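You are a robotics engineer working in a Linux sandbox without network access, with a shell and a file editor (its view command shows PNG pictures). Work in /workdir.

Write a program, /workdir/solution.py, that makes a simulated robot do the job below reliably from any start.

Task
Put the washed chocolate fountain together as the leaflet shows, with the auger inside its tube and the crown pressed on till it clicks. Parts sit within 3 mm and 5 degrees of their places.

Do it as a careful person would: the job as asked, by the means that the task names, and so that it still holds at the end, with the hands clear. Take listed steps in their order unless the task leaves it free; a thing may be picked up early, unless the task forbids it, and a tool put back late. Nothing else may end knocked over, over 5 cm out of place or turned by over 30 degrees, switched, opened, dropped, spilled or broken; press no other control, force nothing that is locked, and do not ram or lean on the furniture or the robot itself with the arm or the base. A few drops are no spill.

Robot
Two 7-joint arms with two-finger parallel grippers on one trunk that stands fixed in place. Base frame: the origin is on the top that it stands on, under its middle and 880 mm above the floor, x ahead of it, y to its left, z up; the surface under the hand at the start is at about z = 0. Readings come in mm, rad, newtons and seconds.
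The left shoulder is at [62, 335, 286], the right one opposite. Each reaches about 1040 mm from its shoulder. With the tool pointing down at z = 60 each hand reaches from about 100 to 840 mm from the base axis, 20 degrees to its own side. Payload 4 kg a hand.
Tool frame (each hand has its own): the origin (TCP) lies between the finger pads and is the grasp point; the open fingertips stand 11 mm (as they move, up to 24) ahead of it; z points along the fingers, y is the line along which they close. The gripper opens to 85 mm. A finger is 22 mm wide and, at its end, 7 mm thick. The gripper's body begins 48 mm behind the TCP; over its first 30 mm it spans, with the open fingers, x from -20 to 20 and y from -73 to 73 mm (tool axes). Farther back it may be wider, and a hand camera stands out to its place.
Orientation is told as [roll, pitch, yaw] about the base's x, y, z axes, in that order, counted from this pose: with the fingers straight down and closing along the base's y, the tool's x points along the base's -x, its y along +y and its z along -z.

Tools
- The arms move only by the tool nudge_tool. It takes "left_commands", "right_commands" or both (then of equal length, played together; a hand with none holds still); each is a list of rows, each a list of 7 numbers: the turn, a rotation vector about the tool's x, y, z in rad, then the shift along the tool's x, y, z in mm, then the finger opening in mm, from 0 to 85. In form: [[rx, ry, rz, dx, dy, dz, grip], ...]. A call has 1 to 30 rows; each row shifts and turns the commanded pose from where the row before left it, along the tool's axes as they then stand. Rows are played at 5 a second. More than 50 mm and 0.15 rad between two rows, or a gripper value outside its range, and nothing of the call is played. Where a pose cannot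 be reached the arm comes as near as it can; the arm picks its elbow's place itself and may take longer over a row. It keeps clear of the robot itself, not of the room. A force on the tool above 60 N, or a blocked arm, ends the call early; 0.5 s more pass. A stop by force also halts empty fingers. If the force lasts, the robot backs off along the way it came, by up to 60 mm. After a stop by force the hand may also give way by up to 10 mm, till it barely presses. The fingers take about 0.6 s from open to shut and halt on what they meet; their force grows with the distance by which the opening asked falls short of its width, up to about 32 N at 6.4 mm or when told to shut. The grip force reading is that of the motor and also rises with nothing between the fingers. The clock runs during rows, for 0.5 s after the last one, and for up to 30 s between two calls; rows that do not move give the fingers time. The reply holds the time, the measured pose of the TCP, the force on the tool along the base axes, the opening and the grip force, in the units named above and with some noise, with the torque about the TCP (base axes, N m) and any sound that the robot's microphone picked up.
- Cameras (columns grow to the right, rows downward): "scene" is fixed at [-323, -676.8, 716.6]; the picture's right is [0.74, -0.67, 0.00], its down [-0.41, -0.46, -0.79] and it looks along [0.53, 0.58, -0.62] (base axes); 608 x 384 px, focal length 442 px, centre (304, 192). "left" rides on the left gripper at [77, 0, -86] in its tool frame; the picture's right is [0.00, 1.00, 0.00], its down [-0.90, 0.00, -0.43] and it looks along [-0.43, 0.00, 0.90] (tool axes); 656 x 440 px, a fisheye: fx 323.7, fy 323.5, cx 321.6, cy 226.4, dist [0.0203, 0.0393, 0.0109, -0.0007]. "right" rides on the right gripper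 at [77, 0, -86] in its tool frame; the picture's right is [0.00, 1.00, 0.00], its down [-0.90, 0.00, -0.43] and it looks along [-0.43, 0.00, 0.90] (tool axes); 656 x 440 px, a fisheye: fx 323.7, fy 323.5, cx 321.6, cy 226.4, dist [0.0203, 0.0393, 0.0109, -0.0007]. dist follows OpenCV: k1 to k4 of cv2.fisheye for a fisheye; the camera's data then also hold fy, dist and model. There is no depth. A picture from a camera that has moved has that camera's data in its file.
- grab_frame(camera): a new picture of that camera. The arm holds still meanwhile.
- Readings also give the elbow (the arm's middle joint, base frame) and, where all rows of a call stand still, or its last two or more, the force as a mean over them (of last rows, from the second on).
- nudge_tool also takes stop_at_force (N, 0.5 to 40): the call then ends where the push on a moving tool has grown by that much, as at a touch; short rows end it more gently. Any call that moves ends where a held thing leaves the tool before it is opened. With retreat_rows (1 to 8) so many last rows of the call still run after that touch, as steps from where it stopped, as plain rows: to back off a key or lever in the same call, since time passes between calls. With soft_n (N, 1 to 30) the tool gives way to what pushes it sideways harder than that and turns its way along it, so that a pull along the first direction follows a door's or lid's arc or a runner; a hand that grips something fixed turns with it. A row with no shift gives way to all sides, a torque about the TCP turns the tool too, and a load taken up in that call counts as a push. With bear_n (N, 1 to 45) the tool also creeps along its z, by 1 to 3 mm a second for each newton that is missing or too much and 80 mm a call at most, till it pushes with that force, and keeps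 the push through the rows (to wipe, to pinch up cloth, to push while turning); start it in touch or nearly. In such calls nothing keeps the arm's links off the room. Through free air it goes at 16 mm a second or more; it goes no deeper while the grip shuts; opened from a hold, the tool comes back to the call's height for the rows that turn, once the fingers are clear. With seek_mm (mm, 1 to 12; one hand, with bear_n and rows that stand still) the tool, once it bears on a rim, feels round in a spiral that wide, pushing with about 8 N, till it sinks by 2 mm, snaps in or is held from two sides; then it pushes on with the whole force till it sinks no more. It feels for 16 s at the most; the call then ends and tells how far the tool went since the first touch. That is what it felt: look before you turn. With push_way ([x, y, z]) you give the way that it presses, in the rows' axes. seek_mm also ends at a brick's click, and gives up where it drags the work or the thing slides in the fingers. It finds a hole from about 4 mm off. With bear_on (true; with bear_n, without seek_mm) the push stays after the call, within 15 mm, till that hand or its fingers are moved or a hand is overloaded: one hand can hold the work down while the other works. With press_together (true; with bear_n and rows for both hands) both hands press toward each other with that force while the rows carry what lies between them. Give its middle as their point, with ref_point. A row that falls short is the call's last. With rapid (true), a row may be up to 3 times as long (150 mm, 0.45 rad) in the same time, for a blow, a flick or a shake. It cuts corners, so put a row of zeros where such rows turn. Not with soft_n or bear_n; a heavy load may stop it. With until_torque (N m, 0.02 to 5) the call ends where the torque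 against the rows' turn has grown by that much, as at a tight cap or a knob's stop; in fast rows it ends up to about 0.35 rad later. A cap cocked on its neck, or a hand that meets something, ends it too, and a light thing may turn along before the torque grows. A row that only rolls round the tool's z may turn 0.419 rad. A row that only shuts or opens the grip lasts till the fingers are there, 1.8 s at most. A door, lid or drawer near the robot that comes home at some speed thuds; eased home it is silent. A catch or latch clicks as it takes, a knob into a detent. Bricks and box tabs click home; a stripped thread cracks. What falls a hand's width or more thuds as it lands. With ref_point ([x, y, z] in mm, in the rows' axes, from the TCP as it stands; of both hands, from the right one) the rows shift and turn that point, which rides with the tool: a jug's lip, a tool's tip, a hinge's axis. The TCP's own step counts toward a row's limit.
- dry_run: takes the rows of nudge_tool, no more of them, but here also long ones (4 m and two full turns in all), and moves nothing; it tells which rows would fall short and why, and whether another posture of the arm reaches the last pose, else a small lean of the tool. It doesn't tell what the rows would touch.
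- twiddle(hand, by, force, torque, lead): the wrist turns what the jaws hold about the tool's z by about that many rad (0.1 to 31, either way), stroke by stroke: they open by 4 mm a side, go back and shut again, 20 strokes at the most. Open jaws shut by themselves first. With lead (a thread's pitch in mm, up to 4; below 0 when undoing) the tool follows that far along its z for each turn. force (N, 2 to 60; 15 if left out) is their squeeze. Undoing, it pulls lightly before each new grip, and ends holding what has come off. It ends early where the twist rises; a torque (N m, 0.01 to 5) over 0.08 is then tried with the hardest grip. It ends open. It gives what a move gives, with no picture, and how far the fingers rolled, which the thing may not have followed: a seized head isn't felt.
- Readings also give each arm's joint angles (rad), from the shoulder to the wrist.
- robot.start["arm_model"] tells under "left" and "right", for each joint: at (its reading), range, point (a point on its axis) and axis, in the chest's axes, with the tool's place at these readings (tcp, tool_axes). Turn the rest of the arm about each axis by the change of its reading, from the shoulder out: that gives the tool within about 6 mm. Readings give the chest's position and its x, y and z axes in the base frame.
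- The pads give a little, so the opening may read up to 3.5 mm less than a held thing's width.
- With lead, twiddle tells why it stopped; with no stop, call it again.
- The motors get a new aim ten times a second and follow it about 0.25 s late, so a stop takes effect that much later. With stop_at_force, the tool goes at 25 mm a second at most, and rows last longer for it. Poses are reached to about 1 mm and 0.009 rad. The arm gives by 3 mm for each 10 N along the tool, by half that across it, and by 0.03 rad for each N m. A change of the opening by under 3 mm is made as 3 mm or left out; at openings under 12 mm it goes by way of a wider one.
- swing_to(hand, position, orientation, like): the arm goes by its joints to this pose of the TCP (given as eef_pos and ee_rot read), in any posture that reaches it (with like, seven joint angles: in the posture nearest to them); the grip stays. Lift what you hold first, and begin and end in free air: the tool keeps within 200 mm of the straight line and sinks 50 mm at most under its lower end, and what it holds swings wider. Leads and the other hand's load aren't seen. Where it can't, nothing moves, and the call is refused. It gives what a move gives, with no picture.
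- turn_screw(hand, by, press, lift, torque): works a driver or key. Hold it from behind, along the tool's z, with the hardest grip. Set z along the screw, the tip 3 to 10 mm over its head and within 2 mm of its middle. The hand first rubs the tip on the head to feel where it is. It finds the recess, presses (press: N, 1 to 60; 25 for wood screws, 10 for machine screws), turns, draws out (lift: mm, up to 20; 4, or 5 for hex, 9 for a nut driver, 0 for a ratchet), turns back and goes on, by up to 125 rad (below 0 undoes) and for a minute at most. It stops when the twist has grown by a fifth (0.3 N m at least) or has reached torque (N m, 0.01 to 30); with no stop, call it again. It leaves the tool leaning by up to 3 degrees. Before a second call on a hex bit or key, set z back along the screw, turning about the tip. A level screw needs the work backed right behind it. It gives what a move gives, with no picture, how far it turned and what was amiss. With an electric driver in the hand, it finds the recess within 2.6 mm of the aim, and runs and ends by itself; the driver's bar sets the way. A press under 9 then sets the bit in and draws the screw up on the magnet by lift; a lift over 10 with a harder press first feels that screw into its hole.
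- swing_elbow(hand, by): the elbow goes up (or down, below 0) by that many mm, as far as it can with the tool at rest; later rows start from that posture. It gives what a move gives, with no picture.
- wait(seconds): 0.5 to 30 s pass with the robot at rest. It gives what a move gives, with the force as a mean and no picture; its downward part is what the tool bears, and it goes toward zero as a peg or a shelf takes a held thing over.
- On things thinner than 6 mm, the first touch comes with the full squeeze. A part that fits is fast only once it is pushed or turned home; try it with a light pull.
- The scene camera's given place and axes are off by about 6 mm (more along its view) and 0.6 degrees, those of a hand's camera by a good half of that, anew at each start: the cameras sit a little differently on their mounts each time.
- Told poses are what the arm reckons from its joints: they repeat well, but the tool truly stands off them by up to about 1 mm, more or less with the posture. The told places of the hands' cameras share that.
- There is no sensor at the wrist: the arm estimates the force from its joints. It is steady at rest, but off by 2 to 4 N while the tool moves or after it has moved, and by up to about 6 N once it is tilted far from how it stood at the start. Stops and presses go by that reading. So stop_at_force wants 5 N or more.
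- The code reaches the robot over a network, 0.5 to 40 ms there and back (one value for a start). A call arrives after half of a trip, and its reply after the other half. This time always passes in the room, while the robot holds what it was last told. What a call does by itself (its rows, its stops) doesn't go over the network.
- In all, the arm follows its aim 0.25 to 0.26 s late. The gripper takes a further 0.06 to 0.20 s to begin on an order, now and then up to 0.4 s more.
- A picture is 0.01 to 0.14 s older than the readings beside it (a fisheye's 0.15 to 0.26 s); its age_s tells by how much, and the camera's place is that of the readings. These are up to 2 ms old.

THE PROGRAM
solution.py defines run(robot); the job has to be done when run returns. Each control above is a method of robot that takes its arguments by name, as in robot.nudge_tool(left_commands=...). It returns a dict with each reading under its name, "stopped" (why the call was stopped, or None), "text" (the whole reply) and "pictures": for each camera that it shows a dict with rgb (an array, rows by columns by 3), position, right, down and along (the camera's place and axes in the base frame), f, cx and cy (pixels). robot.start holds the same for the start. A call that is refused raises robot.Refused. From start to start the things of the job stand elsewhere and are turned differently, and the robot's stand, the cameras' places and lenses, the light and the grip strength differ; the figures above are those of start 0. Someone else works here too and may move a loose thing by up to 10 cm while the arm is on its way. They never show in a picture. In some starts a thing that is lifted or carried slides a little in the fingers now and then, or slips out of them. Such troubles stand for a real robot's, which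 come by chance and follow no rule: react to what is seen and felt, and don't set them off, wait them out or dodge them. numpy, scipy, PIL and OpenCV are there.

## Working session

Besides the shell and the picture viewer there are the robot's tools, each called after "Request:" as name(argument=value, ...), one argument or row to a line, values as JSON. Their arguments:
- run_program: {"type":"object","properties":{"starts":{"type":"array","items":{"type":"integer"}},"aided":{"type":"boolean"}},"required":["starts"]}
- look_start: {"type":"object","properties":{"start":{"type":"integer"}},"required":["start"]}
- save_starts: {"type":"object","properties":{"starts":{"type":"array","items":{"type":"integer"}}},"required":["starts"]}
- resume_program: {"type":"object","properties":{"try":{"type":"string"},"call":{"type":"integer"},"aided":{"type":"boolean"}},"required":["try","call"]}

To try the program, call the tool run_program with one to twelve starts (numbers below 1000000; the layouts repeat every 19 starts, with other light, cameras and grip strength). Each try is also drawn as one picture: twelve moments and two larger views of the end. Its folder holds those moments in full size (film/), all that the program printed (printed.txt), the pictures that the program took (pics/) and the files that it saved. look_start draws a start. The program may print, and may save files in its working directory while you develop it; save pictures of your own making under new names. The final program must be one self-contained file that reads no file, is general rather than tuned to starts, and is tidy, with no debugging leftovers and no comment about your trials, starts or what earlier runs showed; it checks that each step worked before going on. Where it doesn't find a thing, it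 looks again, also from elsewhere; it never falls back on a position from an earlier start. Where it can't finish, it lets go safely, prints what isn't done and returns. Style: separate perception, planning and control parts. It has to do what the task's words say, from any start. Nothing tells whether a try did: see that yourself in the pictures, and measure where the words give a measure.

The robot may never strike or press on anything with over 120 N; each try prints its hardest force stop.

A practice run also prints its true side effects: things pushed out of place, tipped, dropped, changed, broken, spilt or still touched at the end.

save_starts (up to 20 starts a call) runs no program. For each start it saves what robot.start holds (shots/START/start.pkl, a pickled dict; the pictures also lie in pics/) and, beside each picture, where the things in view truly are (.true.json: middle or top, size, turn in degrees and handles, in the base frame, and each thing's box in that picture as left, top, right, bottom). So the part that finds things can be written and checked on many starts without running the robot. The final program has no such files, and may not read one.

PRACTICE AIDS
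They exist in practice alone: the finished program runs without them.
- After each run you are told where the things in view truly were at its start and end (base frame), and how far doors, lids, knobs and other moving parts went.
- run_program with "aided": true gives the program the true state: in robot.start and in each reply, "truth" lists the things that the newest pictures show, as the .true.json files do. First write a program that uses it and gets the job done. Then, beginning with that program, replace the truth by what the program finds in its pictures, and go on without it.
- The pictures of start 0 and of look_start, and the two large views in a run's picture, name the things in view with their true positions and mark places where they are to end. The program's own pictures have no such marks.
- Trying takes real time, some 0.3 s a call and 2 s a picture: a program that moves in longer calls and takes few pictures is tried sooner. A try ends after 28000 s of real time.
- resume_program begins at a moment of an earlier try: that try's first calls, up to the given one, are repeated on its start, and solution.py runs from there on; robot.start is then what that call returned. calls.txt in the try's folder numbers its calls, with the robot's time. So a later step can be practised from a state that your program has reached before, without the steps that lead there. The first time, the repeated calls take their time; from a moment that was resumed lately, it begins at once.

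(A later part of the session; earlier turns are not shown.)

```bash
cd /workdir && cat src/00_head.py src/10_shapes.py src/11_kit.py src/20_camera.py
```

```text
"""Put a chocolate fountain together with two arms.

The leaflet's order: bowl on the motor base, auger on the drive pin, tube over the auger, then
spacer collar, large, middle and small tier over the tube, and the crown pressed on its top.

Every part is a body of revolution.  Its pose is found by fitting its outline to the edges in the
hand cameras' pictures.  All lengths are in mm, angles in rad, places in the robot's base frame.
"""
import itertools
import time
from collections import Counter
from contextlib import suppress
from dataclasses import dataclass, field, replace
from functools import partial

import cv2
import numpy as np
from scipy.sparse.csgraph import dijkstra
from scipy.spatial.transform import Rotation

# ======================================================================================
# Geometry
# ======================================================================================

UP = np.array([0.0, 0.0, 1.0])
TOOL_DOWN = np.diag([-1.0, 1.0, -1.0])      # the tool's axes at roll = pitch = yaw = 0


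def norm(v):
    return np.sqrt(np.sum(np.square(v), axis=-1))


def unit(v):
    return v / np.maximum(norm(v), 1e-9)[..., None]


def angle_between(a, b):
    return np.arccos(np.clip(np.sum(a * b, axis=-1), -1.0, 1.0))


def turn(vector):
    """Rotation matrices for rotation vectors of any batch shape."""
    vector = np.asarray(vector, float)
    return Rotation.from_rotvec(vector.reshape(-1, 3)).as_matrix().reshape(vector.shape + (3,))


def turn_vector(matrix):
    """Rotation vectors for rotation matrices of any batch shape."""
    return Rotation.from_matrix(matrix.reshape(-1, 3, 3)).as_rotvec().reshape(matrix.shape[:-1])


def transposed(matrix):
    return np.swapaxes(matrix, -1, -2)


def apply(matrix, vector):
    return (matrix @ vector[..., None])[..., 0]


def basis(axis):
    """A frame (columns) whose z is the given axis."""
    x, y, z = map(float, axis)
    sign = 1.0 if z >= 0 else -1.0
    a = -1 / (sign + z)
    return np.array([[1 + sign * x * x * a, x * y * a, x],
                     [sign * x * y * a, sign + y * y * a, y],
                     [-sign * x, -y, z]])


def shortest_turn(a, b):
    """The least rotation that takes direction a to direction b."""
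    return turn(unit(np.cross(a, b)) * angle_between(a, b)[..., None])


def heading(azimuth):
    azimuth = np.asarray(azimuth, float)
    return np.stack([np.cos(azimuth), np.sin(azimuth), np.zeros_like(azimuth)], axis=-1)


def tool_axes(toward, up, lean):
    """Tool frame that points against `up`, leant by `lean` to `toward`, the camera's side."""
    c, s = np.cos(lean)[..., None], np.sin(lean)[..., None]
    x, z = toward * c + up * s, toward * s - up * c
    return np.stack([x, np.cross(z, x), z], axis=-1)


def fingertip(opening):
    """How far the fingertips stand ahead of the TCP; the fingers swing on 57 mm links."""
    return np.sqrt(57.15 ** 2 - (np.asarray(opening) / 2 - 5.3) ** 2) - 33.0


# ======================================================================================
# The parts
# ======================================================================================

BLANK, UNSEEN, ROUND, SHARP = -1, 0, 1, 2    # how a corner of a section shows; BLANK: nor does the side after it


class Shape:
    """A body of revolution, given by its section: (radius, height, look), counter-clockwise."""

    CELL, BORDER = 0.25, 12.0

    def __init__(self, name, section, **traits):
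        self.name, self.sketches = name, {}
        self.ends_alike, self.blind_leans, self.slides, self.slack = False, (), (0, 4, 8, 12), 3.0
        self.side_on = None
        self.__dict__.update(traits)
        table = np.array(section, float)
        self.corners, self.looks = table[:, :2], table[:, 2].astype(int)
        self.sides = np.roll(self.corners, -1, axis=0) - self.corners
        self.normals = unit(self.sides[:, ::-1] * [1, -1])
        self.radius, self.height = self.corners.max(axis=0)
        self.long = self.height > 2 * self.radius
        size = np.ceil([(self.height + 2 * self.BORDER) / self.CELL,
                        (self.radius + self.BORDER) / self.CELL]).astype(int)
        solid = np.zeros(size, np.uint8)
        outline = np.round((self.corners + [0, self.BORDER]) / self.CELL).astype(np.int32)
        cv2.fillPoly(solid, [outline], 1)
        self.field = self.CELL * (cv2.distanceTransform(1 - solid, cv2.DIST_L2, 5)
                                  - cv2.distanceTransform(solid, cv2.DIST_L2, 5))

    def distance(self, r, z):
        """Signed distance from the body, at radius r and height z of its own frame."""
        inner_r = np.minimum(r, self.radius + self.BORDER - 1)
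        inner_z = np.clip(z, 1 - self.BORDER, self.height + self.BORDER - 1)
        near = self.field[((inner_z + self.BORDER) / self.CELL + 0.5).astype(int),
                          (inner_r / self.CELL + 0.5).astype(int)]
        beyond = np.hypot(np.maximum(r - self.radius, 0), np.maximum(np.maximum(-z, z - self.height), 0))
        return np.where((r == inner_r) & (z == inner_z), near,
                        np.maximum(beyond, np.hypot(near, np.hypot(r - inner_r, z - inner_z))))

    def hides(self, points, eye):
        """Whether the body lies between each point and the eye (all in its own frame)."""
        way = unit(eye - points)
        travelled = np.full(len(points), 0.8)
        hidden = np.zeros(len(points), bool)
        for _ in range(36):
            p = points + way * travelled[:, None]
            gap = self.distance(np.hypot(p[:, 0], p[:, 1]), p[:, 2])
            hidden |= gap < -0.55
            travelled += np.maximum(gap, 0.7 + 0.03 * travelled)
        return hidden

    def edges(self, eye, spacing):
        """Points and tangents of the edges that the eye sees, and the corner that each is of."""
        eye_r, eye_azimuth = np.hypot(eye[0], eye[1]), np.arctan2(eye[1], eye[0])
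        if self.side_on and abs(eye[2] - self.height / 2) < self.side_on.steepest * eye_r:
            return self.side_on.edges(eye, spacing)
        points, tangents, labels = [], [], []
        for i in np.flatnonzero(self.looks > UNSEEN):
            r, z = self.corners[i]
            azimuth = np.linspace(0, 2 * np.pi, int(np.clip(6.3 * r / spacing, 12, 110)), endpoint=False)
            out = eye_r * np.cos(azimuth - eye_azimuth) - r
            before, after = (n[0] * out + n[1] * (eye[2] - z) > 0 for n in self.normals[[i - 1, i]])
            azimuth = azimuth[before | after if self.looks[i] == SHARP else before != after]
            points.append(r * heading(azimuth) + z * UP)
            tangents.append(heading(azimuth + np.pi / 2))
            labels.append(np.full(len(azimuth), i))
        for i in np.flatnonzero((self.normals[:, 0] > 0.5) & (norm(self.sides) > 5) & (self.looks != BLANK)):
            (r, z), (n_r, n_z) = self.corners[i], self.normals[i]
            cosine = (r - n_z * (eye[2] - z) / n_r) / max(eye_r, 1e-6)
            if abs(cosine) >= 1:
                continue
            seen_length = norm(self.sides[i]) * eye_r / norm(eye - z * UP)
            count = max(1, int(seen_length / spacing))
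            line = self.corners[i] + ((np.arange(count) + 0.5) / count)[:, None] * self.sides[i]
            for out in heading(eye_azimuth + np.arccos(cosine) * np.array([1, -1])):
                points.append(line[:, :1] * out + line[:, 1:] * UP)
                tangents.append(np.tile(unit(self.sides[i, 0] * out + self.sides[i, 1] * UP), (count, 1)))
                labels.append(np.full(count, len(self.corners) + i))
        points, tangents, labels = map(np.concatenate, (points, tangents, labels))
        seen = ~self.hides(points, eye)
        return points[seen], tangents[seen], labels[seen]

    def sketch(self, eye):
        """Some 40 edge points and tangents for about this eye, kept for use in a search."""
        offset = eye - self.height / 2 * UP
        key = round(float(angle_between(unit(offset), UP)) / 0.1), round(4 * np.log(norm(offset)))
        if key not in self.sketches:
            like = np.exp(key[1] / 4) * np.array([np.sin(0.1 * key[0]), 0, np.cos(0.1 * key[0])])
            points, tangents, _ = self.edges(like + self.height / 2 * UP, 2.0)
            self.sketches[key] = np.array([points, tangents])[:, np.linspace(0, len(points) - 1, 44).astype(int)]
        c, s = unit(eye[:2] + 1e-6)
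        return self.sketches[key] @ np.array([[c, s, 0], [-s, c, 0], [0, 0, 1]])


@dataclass
class Body:
    """A part at a pose: the middle of its foot and its axis."""
    shape: Shape
    foot: np.ndarray
    axis: np.ndarray = field(default_factory=UP.copy)
    score: float = 0.0

    def at(self, height):
        return self.foot + self.axis * height

    @property
    def middle(self):
        return self.at(self.shape.height / 2)

    @property
    def top(self):
        return self.at(self.shape.height)

    @property
    def tilt(self):
        return float(angle_between(self.axis, UP))

    def local(self, points):
        return (points - self.foot) @ basis(self.axis)

    def distance(self, points):
        offset = points - self.foot
        z = offset @ self.axis
        return self.shape.distance(np.sqrt(np.maximum(np.sum(offset * offset, axis=-1) - z * z, 0)), z)

    def moved(self, rotation, shift):
        return replace(self, foot=rotation @ self.foot + shift, axis=rotation @ self.axis)

    def shifted(self, shift):
        return replace(self, foot=self.foot + shift)

    def flipped(self):
        return replace(self, foot=self.top, axis=-self.axis)

    def in_tool(self, tcp, tool):
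        return self.moved(tool.T, -tcp @ tool)



def tier(name, seat, dome):
    """A tier: a dome, given from its rim inward, under the hub that it is gripped by."""
    hub = [(21.2, 18.5, SHARP), (21, 29.8, SHARP), (17.3, 29.5, SHARP)]
    return Shape(name, [(17.3, 0, UNSEEN), *dome, *hub], seat=seat, guide=TUBE, entry=201, width=42,
                 depths=(9.5,), lean=0.6)


# What shows of the long parts from the side, up to a line of sight of this steepness.
AUGER_ENDS = Shape("auger's ends", [(0, 0, UNSEEN), (11.7, 0, SHARP), (11.7, 22, SHARP), (4.3, 22, BLANK),
                                    (4.3, 123, UNSEEN), (7.1, 123, SHARP), (7.1, 135, SHARP), (0, 135, UNSEEN)],
                   steepest=1.1)
TUBE_OUTSIDE = Shape("tube's outside", [(0, 0, UNSEEN), (16.3, 0, SHARP), (16.3, 142, SHARP), (0, 142, UNSEEN)],
                     steepest=0.55)
AUGER_PITCH = 15.0

# seat: height of the part's foot in the fountain.  guide: the part whose axis it is lined up with.
# entry: height at which it meets the fountain.  width, depths: across what, and how far down from
# its top, the fingers take it.  lean: the best angle between the hand and its axis; blind_leans:
# those at which the camera cannot see how it is held.  slides: how far down in the fingers a picture
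# is searched for it.  slack: how far above its seat it may seem to stop and yet be home.
BASE = Shape("motor base", [(0, 0, UNSEEN), (70, 0, UNSEEN), (70, 1.5, ROUND), (64.2, 49, ROUND), (62.4, 52, ROUND),
                            (58.8, 55, ROUND), (8.8, 55, SHARP), (8.8, 59.3, SHARP), (3.9, 60, UNSEEN),
                            (3.9, 79, SHARP), (0, 80, UNSEEN)], seat=0)
BOWL = Shape("bowl", [(9, 0, UNSEEN), (52, 0, UNSEEN), (78.5, 18, UNSEEN), (83.8, 31, UNSEEN), (82, 32.3, SHARP),
                      (76.3, 20.2, SHARP), (51.2, 4, SHARP), (21.1, 4, SHARP), (21.1, 23.4, SHARP),
                      (17.3, 23.4, SHARP), (17.3, 4, UNSEEN), (9, 4, SHARP)],
             seat=55, guide=BASE, entry=80, width=42, depths=(25,), lean=0.2)
AUGER = Shape("auger", [(0, 0, UNSEEN), (11.7, 0, SHARP), (11.7, 20, UNSEEN), (11.9, 22, UNSEEN), (11.9, 114, ROUND),
                        (7.1, 117, UNSEEN), (7.1, 135, SHARP), (0, 135, UNSEEN)],
              seat=60, guide=BOWL, entry=80, width=23, depths=(38, 64), lean=0.1, blind_leans=(0.4, 0.6),
              slides=(0,), slack=9.0, side_on=AUGER_ENDS)
TUBE = Shape("tube", [(13.2, 0, SHARP), (16.3, 0, SHARP), (16.3, 142, SHARP), (13.2, 142, SHARP)],
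             seat=59, guide=BOWL, entry=195, width=32, depths=(36, 64), lean=0.3, ends_alike=True,
             side_on=TUBE_OUTSIDE)
COLLAR = Shape("spacer collar", [(17.2, 0.5, SHARP), (21.2, 0, SHARP), (21, 19.6, SHARP), (17.5, 19.6, SHARP)],
               seat=79, guide=TUBE, entry=201, width=42, depths=(11,), lean=0.95, ends_alike=True)
LARGE = tier("large tier", 99, [(60, 0, UNSEEN), (60, 1, SHARP), (55.6, 8.8, SHARP), (40, 17, ROUND)])
MIDDLE = tier("middle tier", 129, [(48, 0, UNSEEN), (47.9, 1, SHARP), (45, 8.5, SHARP), (35.7, 16, ROUND)])
SMALL = tier("small tier", 159, [(35.6, 0, UNSEEN), (35.5, 1, SHARP), (34.3, 8, ROUND), (29.4, 16, SHARP)])
CROWN = Shape("crown", [(17, 0, UNSEEN), (21.1, 0, SHARP), (20.5, 12, UNSEEN), (25, 20, UNSEEN), (25, 22.4, SHARP),
                        (23, 22.7, SHARP), (13, 13.2, SHARP), (13, 10, UNSEEN), (17, 10, UNSEEN)],
              seat=191, guide=TUBE, entry=201, width=50, depths=(16,), lean=0.2, slack=5.0)
BEAKER = Shape("beaker", [(0, 0, UNSEEN), (39, 0, SHARP), (45, 110, SHARP), (43, 110, UNSEEN), (37, 3, UNSEEN),
                          (0, 3, UNSEEN)])
LYING = Shape("lying part", [(0, 0, UNSEEN), (73, 0, UNSEEN), (73, 33, UNSEEN), (0, 33, UNSEEN)], width=32)
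SNAG = Shape("something", [(0, 0, UNSEEN), (5, 0, UNSEEN), (5, 10, UNSEEN), (0, 10, UNSEEN)])
ORDER = (BOWL, AUGER, TUBE, COLLAR, LARGE, MIDDLE, SMALL, CROWN)

# ======================================================================================
# Perception: pictures and the fitting of outlines
# ======================================================================================

class Mount:
    """How a hand's camera truly sits, against its told place: shift and turn in its own axes."""

    SPREAD = np.array([3.0, 3.0, 6.0, 0.006, 0.006, 0.006])

    def __init__(self):
        self.error = np.zeros(6)


class Shot:
    """One picture of a hand's camera, with the pose and opening of that hand."""

    def __init__(self, picture, mount, tcp, axes, opening):
        self.picture, self.mount, self.tcp, self.axes = picture, mount, tcp, axes
        self.told_axes = np.column_stack([picture[k] for k in ("right", "down", "along")])
        self.told_eye = np.asarray(picture["position"], float)
        self.rgb = cv2.GaussianBlur(np.asarray(picture["rgb"], np.float32), (0, 0), 0.7)
        self.grad_u = cv2.Scharr(self.rgb, -1, 1, 0, scale=1 / 32)
        self.grad_v = cv2.Scharr(self.rgb, -1, 0, 1, scale=1 / 32)
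        grain = np.percentile(np.sqrt(np.mean(self.grad_u ** 2 + self.grad_v ** 2, axis=2)), 30)
        self.faint = 1.1 * grain + 0.012 * cv2.GaussianBlur(self.rgb.mean(axis=2), (0, 0), 2.0)
        self.free = self._free_of_fingers(opening)
        self.carried = []                            # what the hand held, and so hid
        self.ground = np.median(self.rgb[self.free], axis=0) + 1     # the counter's colour, near enough

    @property
    def frame(self):
        return self.told_axes @ cv2.Rodrigues(self.mount.error[3:])[0]

    @property
    def eye(self):
        return self.told_eye + self.told_axes @ self.mount.error[:3]

    def project(self, points):
        """Pixels of points in the base frame, through the fisheye lens."""
        p = (points - self.eye.astype(points.dtype)) @ self.frame.astype(points.dtype)
        r = np.maximum(np.hypot(p[..., 0], p[..., 1]), 1e-6)
        theta = np.arctan2(r, p[..., 2])
        square = np.minimum(theta * theta, 2.5)
        k1, k2, k3, k4 = map(float, self.picture["dist"])
        scale = theta * (1 + square * (k1 + square * (k2 + square * (k3 + square * k4)))) / r
        return np.stack([self.picture["cx"] + self.picture["f"] * p[..., 0] * scale,
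                         self.picture["cy"] + self.picture["fy"] * p[..., 1] * scale], axis=-1)

    def _free_of_fingers(self, opening):
        free = np.zeros(self.rgb.shape[:2], np.uint8)
        free[3:-3, 3:-3] = 1
        half, tip = opening / 2, fingertip(opening)
        blocks = [((-12, 12), (half - 1, half + 9), (tip - 40, tip + 1)),
                  ((-11, 11), (half, half + 15), (tip - 40, tip - 12)),
                  ((-19, 19), (half - 3, half + 30), (tip - 62, tip - 38)),
                  ((-19, 19), (half + 10, half / 2 + 56), (-70, tip - 52)),
                  ((-20, 20), (0, 73), (-75, -51))]
        for (xs, ys, zs), sign in itertools.product(blocks, (1, -1)):
            corners = np.array(list(itertools.product(xs, np.linspace(*ys, 4) * sign, zs)), float)
            pixels = self.project(self.tcp + corners @ self.axes.T)
            cv2.fillConvexPoly(free, cv2.convexHull(np.round(pixels).astype(np.int32)), 0)
        return cv2.erode(free, np.ones((5, 5), np.uint8)).astype(bool)

    def index(self, pixels):
        rows, columns = self.free.shape
        return (np.clip(pixels[..., 1] + 0.5, 0, rows - 1).astype(np.int32),
                np.clip(pixels[..., 0] + 0.5, 0, columns - 1).astype(np.int32))

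    def shows(self, points):
        return self.free[self.index(self.project(points))]

    def edges_across(self, pixels, normals, reach):
        """Offsets along each normal, and the strength (0 to 1) of the edge that peaks at each."""
        steps = np.arange(-reach - 0.5, reach + 0.6, 0.5)
        where = (pixels[:, None] + steps[:, None] * normals[:, None]).astype(np.float32)
        g_u, g_v, faint = (cv2.remap(image, where, None, cv2.INTER_CUBIC)
                           for image in (self.grad_u, self.grad_v, self.faint))
        n_u, n_v = normals[:, 0, None, None], normals[:, 1, None, None]
        across = np.sqrt(np.mean((g_u * n_u + g_v * n_v) ** 2, axis=2))
        along = np.sqrt(np.mean((g_v * n_u - g_u * n_v) ** 2, axis=2))
        left, mid, right = across[:, :-2], across[:, 1:-1], across[:, 2:]
        peak = (mid >= left) & (mid > right)
        offset = steps[1:-1] + 0.25 * (right - left) / np.maximum(2 * mid - left - right, 1e-6) * peak
        contrast = (mid / np.maximum(faint[:, 1:-1], 0.1)) ** 2
        aligned = 1 / (1 + (along[:, 1:-1] / (0.4 * mid + 1e-6)) ** 4)
        return offset, peak * aligned * contrast / (contrast + 3.0)


class Sighting:
    """The edge points of one body that one picture should show."""

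    def __init__(self, body, shot, others=()):
        self.shot = shot
        range_ = norm(body.middle - shot.eye)
        self.points, self.tangents, self.labels = body.shape.edges(body.local(shot.eye), range_ / 110)
        world = body.foot + self.points @ basis(body.axis).T
        seen = shot.shows(world)
        for other in [*others, *shot.carried]:
            if seen.any() and norm(np.cross(other.middle - shot.eye, unit(body.middle - shot.eye))) < 190:
                seen &= ~other.shape.hides(other.local(world), other.local(shot.eye))
        self.points, self.tangents, self.labels = self.points[seen], self.tangents[seen], self.labels[seen]
        self.share = float(seen.mean()) if len(seen) else 0.0

    def match(self, body, shift, blur):
        """For each point: its place, how its pixel crosses the edge as it moves, miss, weight."""
        frame = basis(body.axis)
        world = body.foot + self.points @ frame.T - shift
        pixels = self.shot.project(world)
        slope = np.stack([self.shot.project(world + 0.1 * e) - pixels for e in np.eye(3)], axis=-1) / 0.1
        along = unit(apply(slope, self.tangents @ frame.T))
        normals = along[:, ::-1] * [1, -1]
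        offset, strength = self.shot.edges_across(pixels, normals, np.ceil(2.5 * blur))
        pull = strength * np.exp(-0.5 * (offset / blur) ** 2)
        total = pull.sum(axis=1)
        miss = (pull * offset).sum(axis=1) / np.maximum(total, 1e-6)
        return world, apply(transposed(slope), normals), miss, pull.max(axis=1)


def near(body, sideways, upward, tilt):
    """A prior that holds a body near its present pose, with these standard deviations."""
    spread = np.array([sideways, sideways, upward])
    return lambda b: np.r_[(b.middle - body.middle) / spread, (b.axis - body.axis) / tilt]


def nudged(body, step):
    """The body shifted by step[:3] and turned about its middle by step[3:]."""
    axis = unit(body.axis + basis(body.axis)[:, :2] @ step[3:5])
    return replace(body, foot=body.middle + step[:3] - axis * body.shape.height / 2, axis=axis)


FINE = (1.6, 1.3, 1.0, 1.0, 0.8, 0.8)
COARSE = (4.0, 3.5, 3.0, 2.5, 2.0) + FINE


def fit(bodies, priors, shots, blurs=COARSE, others=(), calibrate=False):
    """Fit the bodies' outlines to the edges in the shots; with calibrate, the cameras' mounts too.

    Each shot but the last may stand off its told place a little, as the arm's readings do.
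    Returns the bodies, each with the share of its edges that were found as its score.
    """
    bodies = list(bodies)
    mounts = list({id(s.mount): s.mount for s in shots}.values()) if calibrate else []
    first_shot = 5 * len(bodies)
    first_mount = first_shot + 3 * len(shots)
    size = first_mount + 6 * len(mounts)
    shifts = np.zeros((len(shots), 3))
    play = np.repeat([0.5] * (len(shots) - 1) + [0.5 if calibrate else 0.01], 3)
    for round_, blur in enumerate(blurs):
        if round_ % 4 == 0:
            sightings = [(i, j, Sighting(body, shot, [*others, *bodies[:i], *bodies[i + 1:]]))
                         for i, body in enumerate(bodies) for j, shot in enumerate(shots)
                         if angle_between(unit(body.middle - shot.eye), shot.frame[:, 2]) < 1.2]
            sightings = [entry for entry in sightings if len(entry[2].points) >= 8]
        normal, gradient = np.zeros((size, size)), np.zeros(size)
        found, expected = np.zeros(len(bodies)), np.zeros(len(bodies))

        def add(columns, jacobian, miss, weight):
            weighted = jacobian.T * weight
            normal[np.ix_(columns, columns)] += weighted @ jacobian
            gradient[columns] += weighted @ miss

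        for i, j, sighting in sightings:
            body, shot = bodies[i], shots[j]
            world, slope, miss, weight = sighting.match(body, shifts[j], blur)
            lever = np.cross(world - body.middle, slope)
            blocks = [slope, lever @ np.cross(body.axis, basis(body.axis)[:, :2].T).T, -slope]
            columns = [*range(5 * i, 5 * i + 5), *range(first_shot + 3 * j, first_shot + 3 * j + 3)]
            if calibrate:
                blocks += [-slope @ shot.frame, -np.cross(world - shot.eye, slope) @ shot.frame]
                k = first_mount + 6 * mounts.index(shot.mount)
                columns += range(k, k + 6)
            add(columns, np.hstack(blocks), miss, weight * min(1, 40 / len(weight)) / (1.0 + blur ** 2))
            found[i] += weight.sum()
            expected[i] += len(weight)
        for i, (body, prior) in enumerate(zip(bodies, priors)):
            value = prior(body)
            jacobian = np.column_stack([prior(nudged(body, 1e-4 * e)) - value for e in np.eye(5)]) / 1e-4
            add(list(range(5 * i, 5 * i + 5)), jacobian, -value, 1.0)
        add(list(range(first_shot, first_mount)), np.eye(len(play)), -shifts.ravel(), play ** -2)
        for k, mount in enumerate(mounts):
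            add(list(range(first_mount + 6 * k, first_mount + 6 * k + 6)), np.eye(6), -mount.error,
                Mount.SPREAD ** -2)
        step = np.linalg.solve(normal + 1e-6 * np.eye(size), gradient)
        bodies = [replace(nudged(body, step[5 * i:5 * i + 5]), score=found[i] / (expected[i] + 12))
                  for i, body in enumerate(bodies)]
        shifts += step[first_shot:first_mount].reshape(-1, 3)
        for k, mount in enumerate(mounts):
            mount.error = mount.error + step[first_mount + 6 * k:first_mount + 6 * k + 6]
    return bodies
```

```bash
cd /workdir && cat src/30_find.py
```

```text
# ======================================================================================
# Perception: finding the parts
# ======================================================================================

SUPPORTS = (0.0, 8.0)                            # the counter, and a board on it
COUNTER = np.array([[100.0, -675.0], [505.0, 675.0]])
SURE, LIKELY = 0.5, 0.33                         # shares of a part's edges that have to be found


class Overhead:
    """A shot redrawn as if its camera looked straight down, with its edges sorted by direction."""

    SCALE, DIRECTIONS = 0.62, 8                  # pixels to a mm on the counter

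    def __init__(self, shot):
        self.eye = shot.eye
        self.half = int(1.35 * self.eye[2] * self.SCALE)
        span = np.arange(-self.half, self.half + 1) / self.SCALE
        x, y = np.meshgrid(self.eye[0] + span, self.eye[1] + span, indexing="ij")
        pixels = shot.project(np.stack([x, y, np.zeros_like(x)], axis=-1).astype(np.float32))
        smooth = cv2.GaussianBlur(shot.rgb, (0, 0), 0.3 * shot.picture["f"] / (self.eye[2] * self.SCALE))
        rgb, faint = (cv2.remap(image, pixels, None, cv2.INTER_LINEAR) for image in (smooth, shot.faint))
        self.free = shot.free[shot.index(pixels)]
        g_x, g_y = (cv2.Scharr(rgb, -1, *order, scale=1 / 32) for order in ((0, 1), (1, 0)))
        xx, xy, yy = ((a * b).mean(axis=2) for a, b in ((g_x, g_x), (g_x, g_y), (g_y, g_y)))
        layers = []
        for c, s, _ in heading(np.arange(self.DIRECTIONS) * np.pi / self.DIRECTIONS).tolist():
            across = c * c * xx + 2 * c * s * xy + s * s * yy
            step = np.rint([c, s]).astype(int)
            ridge = (across >= np.roll(across, step, (0, 1))) & (across >= np.roll(across, -step, (0, 1)))
            aligned = 1 / (1 + ((xx + yy - across) / (0.16 * across + 1e-6)) ** 2)
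            strength = ridge * self.free * aligned * across / (across + 3 * faint ** 2 + 0.03)
            wide = cv2.GaussianBlur(cv2.dilate(strength, np.ones((3, 3))), (0, 0), 0.8)
            layers.append((wide - cv2.blur(wide, (21, 21))) * self.free)
        self.edges = np.pad(np.array(layers, np.float32), ((0, 0), (1, 1), (1, 1)))

    def pixels(self, points):
        return (points[..., :2] - self.eye[:2]) * self.SCALE * self.eye[2] / (self.eye[2] - points[..., 2:])

    def shows(self, point):
        pixel = self.pixels(point)
        return bool(np.abs(pixel).max() < self.half and self.free[tuple((pixel + self.half).astype(int))])

    def evidence(self, body, offsets):
        """How well the outline lies on edges, on all four sides, shifted by each pair of the offsets."""
        points, tangents = body.shape.sketch(body.local(self.eye))
        frame = basis(body.axis)
        points = body.foot + points @ frame.T
        pixels, (foot, top) = self.pixels(points), self.pixels(np.array([body.foot, body.top]))
        normals = (self.pixels(points + 0.1 * tangents @ frame.T) - pixels)[:, ::-1] * [1, -1]
        normals[np.sum(normals * (pixels - (foot + top) / 2), axis=1) < 0] *= -1
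        angles = np.arctan2(normals[:, 1], normals[:, 0])
        sides = np.rint((angles - np.arctan2(*(top - foot)[::-1])) * 2 / np.pi) % 4 == np.arange(4)[:, None]
        layers = np.rint(angles / np.pi * self.DIRECTIONS).astype(np.int32) % self.DIRECTIONS
        zoom = self.SCALE * self.eye[2] / np.maximum(self.eye[2] - points[:, 2], 30)
        size = self.edges.shape[1]
        x, y = (np.clip(pixels[:, k, None] + zoom[:, None] * offsets + self.half + 1.5, 0, size - 1)
                .astype(np.int32) for k in (0, 1))
        met = self.edges.take(((layers[:, None] * size + x) * size)[:, :, None] + y[:, None, :])
        by_side = (sides / (sides.sum(axis=1, keepdims=True) + 1)).astype(np.float32) @ met.reshape(len(x), -1)
        return np.sqrt(np.maximum(by_side, 0)).mean(axis=0).reshape(met.shape[1:]) ** 2


def rested(shape, tilt, azimuth, support):
    """The shape with this tilt, its middle over the origin and its lowest point on the support."""
    axis = heading(azimuth) * np.sin(tilt) + UP * np.cos(tilt)
    lowest = np.min(shape.corners[:, 1] * np.cos(tilt) - shape.corners[:, 0] * np.sin(tilt))
    return Body(shape, (support - lowest) * UP - axis * [1, 1, 0] * shape.height / 2, axis)


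def attitudes(shape):
    """The ways in which a part may rest, in groups: upright; lying; tipped over an edge."""
    def ring(tilt, support, count):
        azimuths = np.arange(count // 2 if shape.ends_alike and tilt == np.pi / 2 else count) * 2 * np.pi / count
        return [rested(shape, tilt, azimuth, support) for azimuth in azimuths]

    upright = [rested(shape, 0.0, 0.0, support) for support in SUPPORTS]
    if shape.long:
        return upright, ring(np.pi / 2, 0.0, 64), ring(1.3, 4.0, 64)
    return upright, ring(0.16, 0.0, 8) + ring(0.33, 0.0, 8), *[ring(np.pi / 2, 0.0, 24)] * (shape is COLLAR)


def guesses(poses, overheads, area, count):
    """Where in the area bodies in these attitudes match the pictures best."""
    cell, step = 81.0, 2.25
    offsets = np.arange(-cell / 2, cell / 2, step)
    found = []
    for x, y in itertools.product(*(np.arange(low + cell / 2, high + cell / 2, cell) for low, high in area.T)):
        corners = np.array([x, y, 20.0]) + heading(np.arange(4) * np.pi / 2 + np.pi / 4) * cell / 2
        views = [view for view in overheads if any(map(view.shows, corners))]
        if not views:
            continue
        bodies = [pose.shifted([x, y, 0]) for pose in poses]
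        scores = np.array([sum(view.evidence(body, offsets) for view in views) for body in bodies])
        best = scores.max(axis=0) / (len(views) + 1)
        for i, j in np.argwhere(best == cv2.dilate(best, np.ones((11, 11)))):
            body = bodies[scores[:, i, j].argmax()]
            found.append(replace(body, foot=body.foot + [offsets[i], offsets[j], 0], score=best[i, j]))
    chosen = []
    for body in sorted(found, key=lambda b: -b.score):
        if len(chosen) < count and all(norm(body.middle - other.middle) > 15 for other in chosen):
            chosen.append(body)
    return chosen


def levelled(body):
    """The body set exactly upright or flat on a support if it nearly is so; else None."""
    for tilt, support in itertools.product((0.0, np.pi / 2), SUPPORTS):
        pose = rested(body.shape, tilt, np.arctan2(body.axis[1], body.axis[0]), support)
        if abs(body.tilt - tilt) < 0.09 and abs(body.middle[2] - pose.middle[2]) <= 4:
            return pose.shifted(body.middle * [1, 1, 0])
    return None


def resting_prior(body):
    """A prior for a body that rests flat: free to shift and turn on its support, and no more."""
    if body.tilt < 0.01:
        return near(body, 10, 0.3, 0.003)
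    return near(body, 10, 0.3, np.array([0.2, 0.2, 0.003]))


def borne(body, others, gap=3):
    """Whether the counter, a board or another part could hold a body at its pose."""
    height = body.middle[2] - rested(body.shape, body.tilt, 0.0, 0.0).middle[2]
    balanced = not body.shape.long or min(body.tilt, abs(body.tilt - np.pi / 2)) < 0.12
    return height > -4 and (balanced and height < 12 or clearance(others, load_balls(body)) < gap)


def refine(body, shots, others=(), blurs=COARSE):
    """The pose of a loose part that the shots show, from a pose near it."""
    free, = fit([body], [near(body, 10, 4, 0.15)], shots, blurs, others)
    options = [replace(free, score=(free.score - 0.04) * (1 if borne(free, others) else 0.7))]
    for level in filter(None, (levelled(body), levelled(free))):
        options += fit([level], [resting_prior(level)], shots, blurs, others)
    return max(options, key=lambda b: b.score)


def polished(body, shots, others):
    """The best pose near that of a lying part, whose shine and shadow make edges beside its own."""
    across = unit(np.cross(UP, body.axis))
    steps = [(a * across, b * across) for a, b in itertools.product((-5, 0, 5), repeat=2)]
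    steps += [(a * body.axis, a * body.axis) for a in (-20, -10, 10, 20)]
    for _ in range(3):
        starts = [Body(body.shape, body.foot + a, unit(body.top + b - body.foot - a)) for a, b in steps]
        found = [fit([start], [near(start, 10, 0.3, np.array([0.2, 0.2, 0.003]))], shots, FINE[2:], others)[0]
                 for start in starts]
        best = appraised(max(found, key=lambda b: b.score), shots, others)
        if best.score < body.score + 0.01:
            break
        body = best
    return body


def ramp(value, poor, good):
    return np.clip((value - poor) / (good - poor), 0, 1)


def likeness(body, shots, others):
    """How much (0 to 1) a long part's surface looks as it should.

    Neither has much colour.  The tube shines evenly along its side; the auger is light and ribbed.
    """
    if not body.shape.long:
        return 1.0
    heights = np.arange(4, body.shape.height - 3, 1.5)
    axis, grades = body.at(heights[:, None]), []
    for shot in shots:
        across = unit(np.cross(body.axis, shot.eye - body.middle)) * body.shape.radius
        where = shot.index(shot.project(axis[:, None] + np.linspace(-0.8, 0.8, 11)[:, None] * across))
        seen = shot.free[where].all(axis=1)
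        for other in others:
            seen &= other.distance(axis + unit(shot.eye - axis) * np.arange(0, 150, 6)[:, None, None]).min(axis=0) > 2
        steepness = abs(unit(shot.eye - body.middle) @ body.axis)
        if seen.mean() < 0.7:
            continue
        strip = (shot.rgb[where][seen] + 8) / (shot.ground + 8)
        grey, side_on = strip.mean(axis=2), steepness < 0.6
        tint = np.percentile(norm(np.log(strip / grey[..., None])), 85)
        light = np.percentile(grey[:, 3:8].max(axis=1), 15)
        varying = (grey - np.median(grey, axis=0)) / grey.mean()
        ribs = 2 * np.abs(np.exp(2j * np.pi * heights[seen] / AUGER_PITCH) @ varying).mean() / len(grey)
        even = ramp(np.abs(varying).mean(), 0.22, 0.12)
        if body.shape is TUBE:
            grade = even * ramp(light, 0.55, 0.85) if side_on else 1.0
        else:
            grade = ramp(light, 0.7, 1.0) * (ramp(ribs, 0.015, 0.04) if side_on else even)
        grades.append(grade * ramp(tint, 0.34, 0.22))
    return float(np.mean(grades)) if grades else 0.5


def appraised(body, shots, others):
    """The body, its score lowered if it does not look like the part."""
    return replace(body, score=body.score * (0.4 + 0.6 * likeness(body, shots, others)))


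def clashes(body, other):
    """Whether two loose parts could not both be where they seem to be."""
    if max(body.tilt, other.tilt) < 0.7:
        return norm((body.middle - other.middle)[:2]) < max(body.shape.radius, other.shape.radius)
    axis = body.at(np.linspace(0, body.shape.height, 12)[:, None])
    if other.shape.long:
        return rod_distance(axis, other.foot, other.top).min() < other.shape.radius + 4
    return other.distance(axis).min() < 4


def find(shape, shots, overheads, others, area=COUNTER, hint=None):
    """Poses of a loose part that the shots speak for, best first."""
    found = [appraised(refine(hint, shots, others), shots, others)] if hint else []
    for poses in attitudes(shape):
        if any(body.score > SURE for body in found):
            break
        rough = [body for body in guesses(poses, overheads, area, 14)
                 if borne(body, others, 12) and not any(clashes(body, other) for other in others)]
        rough.sort(key=lambda b: -appraised(b, shots, others).score)
        found += [appraised(refine(body, shots, others), shots, others) for body in rough[:3]]
    found.sort(key=lambda b: -b.score)
    found[:2] = [polished(b, shots, others) if shape.long and b.tilt > 1 and borne(b, others) else b for b in found[:2]]
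    kept = []
    for body in sorted(found, key=lambda b: -b.score):
        if not any(clashes(body, other) for other in [*others, *kept]):
            kept.append(body)
    return kept


def around(point, reach):
    return np.array([point[:2] - reach, point[:2] + reach])


def find_beaker(shots, overheads, others):
    """The beaker, if it stands at the back of the counter, as a list of obstacles."""
    rough = guesses([Body(BEAKER, np.zeros(3))], overheads, COUNTER + [[250, 0], [0, 0]], 4)
    found = [fit([body], [resting_prior(body)], shots)[0] for body in rough
             if not any(clashes(body, other) for other in others)]
    return [body for body in sorted(found, key=lambda b: -b.score)[:1] if body.score > 0.19]


def held_prior(body, tcp, tool):
    """A prior for a part between the pads: they centre and square it, but it may slide and swing."""
    grip = (tcp + 15 * tool[:, 2] - body.foot) @ body.axis

    def prior(b):
        shift, swing = (b.at(grip) - body.at(grip)) @ tool, (b.axis - body.axis) @ tool
        return np.r_[shift / [1.5, 1.0, 1.5], swing / [0.04, 0.01, 0.04]]
    return prior


def find_held(body, shot):
    """The pose of a part in the hand that took the shot: as it was, or slid down in the fingers."""
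    starts = [body.shifted(-slide * UP) for slide in body.shape.slides]
    found = [fit([start], [held_prior(start, shot.tcp, shot.axes)], [shot])[0] for start in starts]
    return max(found, key=lambda b: b.score + 0.045 * (b is found[0]))


def find_on_site(shape, site, shots):
    """The pose of a part on the fountain's axis: on its seat, or caught somewhere above it."""
    starts = [Body(shape, site.at(height)) for height in np.arange(site.foot[2], site.entry + 3, 6)]
    found = []
    for start in starts:
        found += fit([start], [near(start, 2, 2.5, 0.04)], shots, COARSE, site.stack)
        if found[0].score > SURE - 0.05 and site.holds(found[0]):
            break
    return max(found, key=lambda b: b.score + 0.08 * (b is found[0]))


def still_there(body, shot, others):
    """Whether this shot alone shows the body at its pose."""
    seen, = fit([body], [near(body, 1, 1, 0.02)], [shot], FINE, others)
    note('still', seen.score, 'of', body.score)  #dbg
    return seen.score > max(0.2, 0.55 * body.score)


def right_way_up(body, before):
    """A fallen tube looks alike from both ends, but its top points away from where it stood.

    `before` is the tube as it was last known, or something that marks that place.
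    """
    away = before.axis if before.tilt > 1 else body.middle - before.foot
    wrong = body.shape is TUBE and body.tilt > 1 and body.axis[:2] @ away[:2] < 0
    return body.flipped() if wrong else body
```

```bash
cd /workdir && cat src/40_kin.py src/45_plan.py
```

```text
# ======================================================================================
# Planning: arms, clearances and ways
# ======================================================================================

class Chain:
    """The kinematics of one arm, for batches of postures."""

    def __init__(self, model, chest, chest_axes):
        self.at = np.array(model["at"])
        self.limits = np.array(model["range"])
        self.points = chest + np.array(model["point"]) @ chest_axes
        self.axes = unit(np.array(model["axis"]) @ chest_axes)
        self.tcp = chest + np.array(model["tcp"]) @ chest_axes
        self.tool = Rotation.from_matrix((np.array(model["tool_axes"]) @ chest_axes).T).as_matrix()
        self.cross = transposed(np.cross(self.axes[:, None], np.eye(3)))
        tcp, self.upright_tool, points, axes = self.forward(np.zeros(7))
        self.signs = np.sign(axes[:, 1] + axes[:, 2])
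        self.shoulder = points[1]
        self.upper, self.fore, self.hand = np.diff([*points[[1, 3, 5], 2], tcp[2]])

    def forward(self, q):
        """TCP, tool axes, and a point and the axis of each joint."""
        rotation = np.broadcast_to(np.eye(3), q.shape[:-1] + (3, 3))
        shift = np.zeros(q.shape[:-1] + (3,))
        points, axes = [], []
        for i in range(7):
            points.append(rotation @ self.points[i] + shift)
            axes.append(rotation @ self.axes[i])
            a, k = (q[..., i] - self.at[i])[..., None, None], self.cross[i]
            rotation = rotation @ (np.eye(3) + np.sin(a) * k + (1 - np.cos(a)) * (k @ k))
            shift = points[-1] - rotation @ self.points[i]
        return rotation @ self.tcp + shift, rotation @ self.tool, np.stack(points, -2), np.stack(axes, -2)

    def follow(self, q, tcp, tool, rounds=2):
        """Go toward a pose by least joint motion, as the arm does.  Gives the posture and the miss."""
        for _ in range(rounds):
            now, now_tool, points, axes = self.forward(q)
            twist = np.cross(transposed(now_tool), transposed(tool)).sum(axis=-2) / 2
            miss = np.concatenate([(tcp - now) / 1000, twist], axis=-1)
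            columns = np.concatenate([np.cross(axes, now[..., None, :] - points) / 1000, axes], axis=-1)
            pull = np.linalg.solve(transposed(columns) @ columns + 2e-5 * np.eye(6), miss[..., None])
            q = q + np.clip((columns @ pull)[..., 0], -0.4, 0.4)
        return q, 1000 * norm(miss[..., :3]) + 300 * norm(miss[..., 3:])

    def postures(self, tcp, tool):
        """Postures for each pose, over elbow swivels and both wrist bends: (pose index, q)."""
        grid = np.array(list(itertools.product(range(len(tcp)), np.radians([0, -22, 22, -45, 45]), (1, -1))))
        index, swivel, bend = grid[:, 0].astype(int), grid[:, 1:2], grid[:, 2]
        reach = tcp[index] - self.hand * tool[index, :, 2] - self.shoulder
        length = norm(reach)[:, None]
        usable = (length[:, 0] > 245) & (length[:, 0] < self.upper + self.fore - 15)
        index, swivel, bend, reach, length = (a[usable] for a in (index, swivel, bend, reach, length))
        if not len(index):
            return index, np.zeros((0, 7))
        way = reach / length
        across = unit(np.cross(UP, way))
        along = (self.upper ** 2 - self.fore ** 2 + length ** 2) / (2 * length)
        out = np.cross(way, across) * np.cos(swivel) + across * np.sin(swivel)
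        upper = unit(way * along + out * np.sqrt(self.upper ** 2 - along ** 2))
        fore = unit(reach - self.upper * upper)
        hinge = unit(np.cross(upper, fore))
        upper_frame, fore_frame = (np.stack([np.cross(hinge, z), hinge, z], axis=-1) for z in (upper, fore))
        ahead, behind = (self._zyz(upper_frame, np.full(len(index), s)) for s in (1, -1))
        wound = [np.abs(a[:, [0, 2]]).max(axis=1, keepdims=True) for a in (ahead, behind)]
        wrist = self._zyz(transposed(fore_frame) @ tool[index] @ self.upright_tool.T, bend)
        q = np.column_stack([np.where(wound[0] <= wound[1], ahead, behind), angle_between(upper, fore), wrist])
        q, miss = self.follow(q * self.signs, tcp[index], tool[index], 4)
        good = (miss < 1) & (self.strain(q) < np.inf)
        return index[good], q[good]

    @staticmethod
    def _zyz(m, sign):
        return np.column_stack([np.arctan2(sign * m[:, 1, 2], sign * m[:, 0, 2]),
                                sign * np.arccos(np.clip(m[:, 2, 2], -1, 1)),
                                np.arctan2(sign * m[:, 2, 1], -sign * m[:, 2, 0])])

    def strain(self, q):
        """How awkward a posture is: near a joint's end or a straight wrist.  Infinite if too near."""
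        room = np.minimum(q - self.limits[:, 0], self.limits[:, 1] - q)
        room = room - [0.35, 0.3, 0.35, 0.04, 0.35, 0.15, 0.35]
        cost = np.sum(np.maximum(1 - room / [0.6, 0.4, 0.6, 0.2, 0.6, 0.3, 0.6], 0) ** 2, axis=-1)
        cost = cost + 1.5 * np.maximum(1 - np.abs(q[..., 5]) / 0.5, 0) ** 2
        return np.where((room > 0).all(axis=-1), cost, np.inf)


FINGERS = 12


def hand_balls(opening):
    """Balls (x, y, z, radius) in the tool frame that cover a hand, its FINGERS first."""
    half, tip = opening / 2, float(fingertip(opening))
    pads = [(x, half + 4, tip - back, 4.5) for x in (-6.5, 6.5) for back in (4.5, 14)]
    links = [(0, half + 9, tip - 30, 11), (0, half + 14, tip - 50, 16), (0, half / 2 + 36, -58, 16),
             (0, 14, -70, 22), (12, 8, -57, 9), (48, 24, -168, 28)]
    middle = [(0, 0, -108, 42), (80, 0, -94, 20), (52, 0, -112, 14), (0, 0, -155, 46), (0, 0, -205, 46),
              (0, 0, -255, 46)]
    paired = [(x, s * y, z, r) for x, y, z, r in pads + links for s in (1, -1)]
    return np.array(paired + middle)


def load_balls(body):
    """Balls that cover a body, in the frame that its pose is given in."""
    radius, height = body.shape.radius, body.shape.height
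    if body.shape.long:
        centres = [body.at(h) for h in np.linspace(radius, height - radius, 7)]
        return np.column_stack([centres, np.full(7, radius)])
    ring = heading(np.arange(12) * np.pi / 6) * (radius - height / 2) @ basis(body.axis).T + body.middle
    return np.column_stack([np.vstack([ring, body.middle]), np.full(13, height / 2)])


def placed_balls(balls, tcp, tool):
    centres = tcp[..., None, :] + balls[:, :3] @ transposed(tool)
    return np.concatenate([centres, np.broadcast_to(balls[:, 3:], centres.shape[:-1] + (1,))], axis=-1)


def arm_balls(points):
    """Balls that cover an arm from its wrist to its shoulder, for its joints' points."""
    shoulder, elbow, wrist = (points[..., i, None, :] for i in (1, 3, 5))
    centres = np.concatenate([wrist + (elbow - wrist) * np.linspace(0, 1, 5)[:, None],
                              elbow + (shoulder - elbow) * np.linspace(0.2, 0.8, 4)[:, None]], axis=-2)
    radii = np.array([52, 46, 46, 50, 62, 55, 55, 55, 55.0])[:, None]
    return np.concatenate([centres, np.broadcast_to(radii, centres.shape[:-1] + (1,))], axis=-1)


def rod_distance(points, a, b):
    a, way = np.asarray(a, float), np.asarray(b, float) - a
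    share = np.clip(np.sum((points - a) * way, axis=-1) / np.sum(way * way, axis=-1), 0, 1)
    return norm(points - a - share[..., None] * way)


@dataclass
class Room:
    """What one arm has to keep clear of: furniture, the robot itself and the parts."""

    SHELF_FRONT, SHELF_UNDERSIDE = 345.0, 510.0      # the wall shelf, at the nearest it may be
    LEAFLET_FOOT, LEAFLET_SLOPE = 470.0, 0.73
    CROWDED_FROM = 340.0                             # crockery may stand on the counter behind this
    ABOVE_FLAT, ABOVE_LOW, ABOVE_ALL = 32.0, 90.0, 155.0    # over boards; low parts; anything loose

    chain: Chain
    bodies: list
    other_arm: np.ndarray                            # balls that cover it
    floor: float                                     # how high the hand keeps on its ways

    @property
    def travel_height(self):
        return self.floor + 18

    def lift_height(self, point):
        """How high a hand at this point has to rise before it may travel."""
        below = [body for body in self.bodies if norm((body.middle - point)[:2]) < 75]
        return max([self.floor, *(body.top[2] for body in below)]) + 18

    def without(self, *shapes):
        return replace(self, bodies=[body for body in self.bodies if body.shape not in shapes])

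    def gap(self, q, balls, floor=None):
        """The least clearance of the arm and of these balls on its tool."""
        tcp, tool, points, _ = self.chain.forward(q)
        on_tool = placed_balls(balls, tcp, tool)
        every = np.concatenate([on_tool, arm_balls(points)], axis=-2)
        centres, (x, _, z, radii) = every[..., :3], np.moveaxis(every, -1, 0)
        fixed = [z - (self.floor if floor is None else floor),
                 np.hypot(np.maximum(self.SHELF_FRONT - x, 0), np.maximum(self.SHELF_UNDERSIDE - z, 0)),
                 (self.LEAFLET_FOOT + self.LEAFLET_SLOPE * z - x) / np.hypot(1, self.LEAFLET_SLOPE),
                 rod_distance(centres, (0, 0, 0), (0, 0, 100)) - 85,
                 rod_distance(centres, (0, 0, 100), (-200, 0, 1000)) - 40,
                 *(body.distance(centres) for body in self.bodies)]
        gaps = [(np.minimum.reduce(fixed) - radii).min(axis=-1)]
        shoulder = self.chain.shoulder
        for a, b in ((shoulder * [1, 1, 0], shoulder), (shoulder * [1, -1, 0], shoulder * [1, -1, 1]),
                     (shoulder, points[..., 3, None, :])):
            gaps.append((rod_distance(on_tool[..., :3], a, b) - 55 - on_tool[..., 3]).min(axis=-1))
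        big = every[..., np.r_[balls[:, 3] > 15, np.ones(9, bool)], :]
        for *centre, radius in self.other_arm:
            gaps.append((norm(big[..., :3] - centre) - big[..., 3]).min(axis=-1) - radius - 15)
        return np.minimum.reduce(gaps)

    def crowding(self, q, balls):
        """How far the hand reaches, low down, into the crowded back of the counter."""
        x, _, z, radii = np.moveaxis(placed_balls(balls, *self.chain.forward(q)[:2]), -1, 0)
        return np.maximum(np.minimum(x + radii - self.CROWDED_FROM, self.ABOVE_ALL + radii - z), 0).max(axis=-1)

    def passable(self, start, goal, balls):
        """A test for the postures on a way: well clear of all, or as clear as the way's ends are."""
        ends = np.array([start, goal])
        least, most = min(15.0, *(self.gap(ends, balls) - 3)), self.crowding(ends, balls).max() + 8
        return lambda q: (self.gap(q, balls) > least) & (self.crowding(q, balls) < most)

    def waypoints(self, start, goal, balls):
        """Free postures that a way from start to goal might lead through."""
        random = np.random.default_rng(0)
        places = random.uniform([140, -620, self.floor + 40], [330, 620, 400], (120, 3))
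        tools = tool_axes(heading(random.uniform(0, 2 * np.pi, 120)), UP, random.uniform(0, 0.9, 120))
        between = start + (goal - start) * np.clip(random.uniform(-0.2, 1.2, (900, 1)), 0, 1)
        between += random.normal(0, 1, (900, 7)) * random.choice([0.12, 0.3, 0.55], (900, 1))
        q = np.vstack([self.chain.postures(places, tools)[1], between[self.chain.strain(between) < np.inf]])
        q = q[(self.gap(q, balls) > 24) & (self.crowding(q, balls) < 1) & (self.chain.forward(q)[1][:, 2, 2] < -0.1)]
        return q[np.argsort((norm(q - start) + norm(q - goal)) * random.uniform(1, 1.5, len(q)))[:350]]

    def route(self, start, goal, balls):
        """Postures that lead by straight joint moves from start to goal, or None."""
        passable = self.passable(start, goal, balls)

        def clear(a, b):
            shares = np.linspace(0, 1, 3 + int(np.abs(b - a).sum(axis=-1).max() / 0.2))[1:-1, None, None]
            return passable(a + (b - a) * shares).all(axis=0)

        if clear(start[None], goal[None])[0]:
            return [goal]
        nodes = np.vstack([start, goal, self.waypoints(start, goal, balls)])
        lengths = norm(nodes[:, None] - nodes)
        costs = 0.3 + lengths + 0.6 * lengths ** 2
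        for _ in range(120):
            following = dijkstra(costs, indices=1, return_predecessors=True)[1]
            if following[0] < 0:
                break
            path = [0]
            while path[-1] != 1:
                path.append(following[path[-1]])
            path = np.array(path)
            blocked = np.flatnonzero(~clear(nodes[path[:-1]], nodes[path[1:]]))
            if not len(blocked):
                way = [0]
                while way[-1] < len(path) - 1:
                    ahead = clear(nodes[path[way[-1:]]], nodes[path[way[-1] + 1:]])
                    way.append(way[-1] + 1 + max(np.flatnonzero(ahead), default=0))
                return list(nodes[path[way[1:]]])
            for a, b in zip(path[blocked], path[blocked + 1]):
                alike = np.outer(lengths[a] < 0.3 * lengths[a, b], lengths[b] < 0.3 * lengths[a, b])
                costs += 2.0 * (alike | alike.T)
                costs[a, b] = costs[b, a] = np.inf
        return None

    def glide(self, start, goal, balls):
        """The tool poses of a joint move, if the arm can follow them safely by itself; else None."""
        count = 1 + int(max(norm(goal - start), np.abs(goal - start).sum() / 2) / 0.11)
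        poses = list(zip(*self.chain.forward(np.linspace(start, goal, count + 1)[1:])[:2]))
        path = [start]
        for pose in poses:
            path.append(self.chain.follow(path[-1], *pose, rounds=3)[0])
        path = np.array(path)
        steady = np.abs(path[-1] - goal).max() < 0.45 and np.abs(np.diff(path, axis=0)).max() < 0.2
        safe = (self.chain.strain(path[1:]) < 2.5).all() and self.passable(start, goal, balls)(path).all()
        return poses if steady and safe else None


def steps_between(a, b, length=25.0, angle=0.13):
    """Poses from a to b (each a batch of TCPs and tool axes), straight and evenly turning."""
    twist = turn_vector(transposed(a[1]) @ b[1])
    count = max(1, int(np.ceil(max(norm(b[0] - a[0]).max() / length, norm(twist).max() / angle))))
    return [(a[0] + (b[0] - a[0]) * k / count, a[1] @ turn(twist * k / count)) for k in range(1, count + 1)]


def rehearse(chain, q, poses):
    """Play straight moves through the poses from postures q.  Gives each leg's postures, and a cost."""
    now, legs, worst, travel = chain.forward(q)[:2], [], np.zeros(len(q)), np.zeros(len(q))
    for pose in poses:
        leg = []
        for step in steps_between(now, pose, 30.0, 0.2):
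            before = q
            q, miss = chain.follow(q, *step)
            travel += norm(q - before)
            lost = (miss > 12) | (np.abs(q - before).max(axis=1) > 0.55)
            worst = np.where(lost, np.inf, np.maximum(worst, chain.strain(q)))
            leg.append(q)
        legs.append(np.array(leg))
        now = pose
    return legs, worst + 0.15 * travel



CAMERA_PLACE = np.array([77.0, 0.0, -86.0])      # in the tool frame
CAMERA_PITCH = 0.444                             # the camera looks this far toward the fingers


def plan_view(room, start, balls, target, distance, azimuth=None, slant=0.1):
    """Postures, best first, whose camera sees the target from this distance.

    The line of sight is about `slant` off the vertical; `azimuth` is where the camera's side of
    the hand should point.
    """
    grid = np.array(list(itertools.product(np.radians(np.arange(-180, 180, 15)), np.radians([0, 20, 40, 60]),
                                           (-0.25, -0.05, 0.15))))
    toward, lean, in_picture = grid.T
    tool = tool_axes(heading(toward), UP, lean)
    sight = CAMERA_PITCH + in_picture
    ray = np.column_stack([-np.sin(sight), np.zeros(len(grid)), np.cos(sight)])
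    tcp = target - apply(tool, CAMERA_PLACE + distance * ray)
    cost = 3 * np.abs(np.abs(lean - sight) - slant) + np.abs(in_picture + 0.1)
    if azimuth is not None:
        cost += 2 * angle_between(heading(toward), heading(azimuth))
    index, q = room.chain.postures(tcp, tool)
    q = q[np.argsort(cost[index] + room.chain.strain(q) + 0.4 * norm(q - start))][:400]
    return q[(room.gap(q, balls) > 15) & (room.crowding(q, balls) < 1)]


def plan_parking(room, start, balls):
    """Postures, best first, at the arm's own end of the counter, out of the other arm's way."""
    side = np.sign(room.chain.shoulder[1])
    toward = np.radians(np.arange(-180, 180, 30))
    tcp = np.tile([215.0, 610.0 * side, 290.0], (len(toward), 1))
    _, q = room.chain.postures(tcp, tool_axes(heading(toward), UP, np.zeros(len(toward))))
    q = q[np.argsort(2 * room.chain.strain(q) + 0.4 * norm(q - start))]
    return q[room.gap(q, balls) > 15]
```

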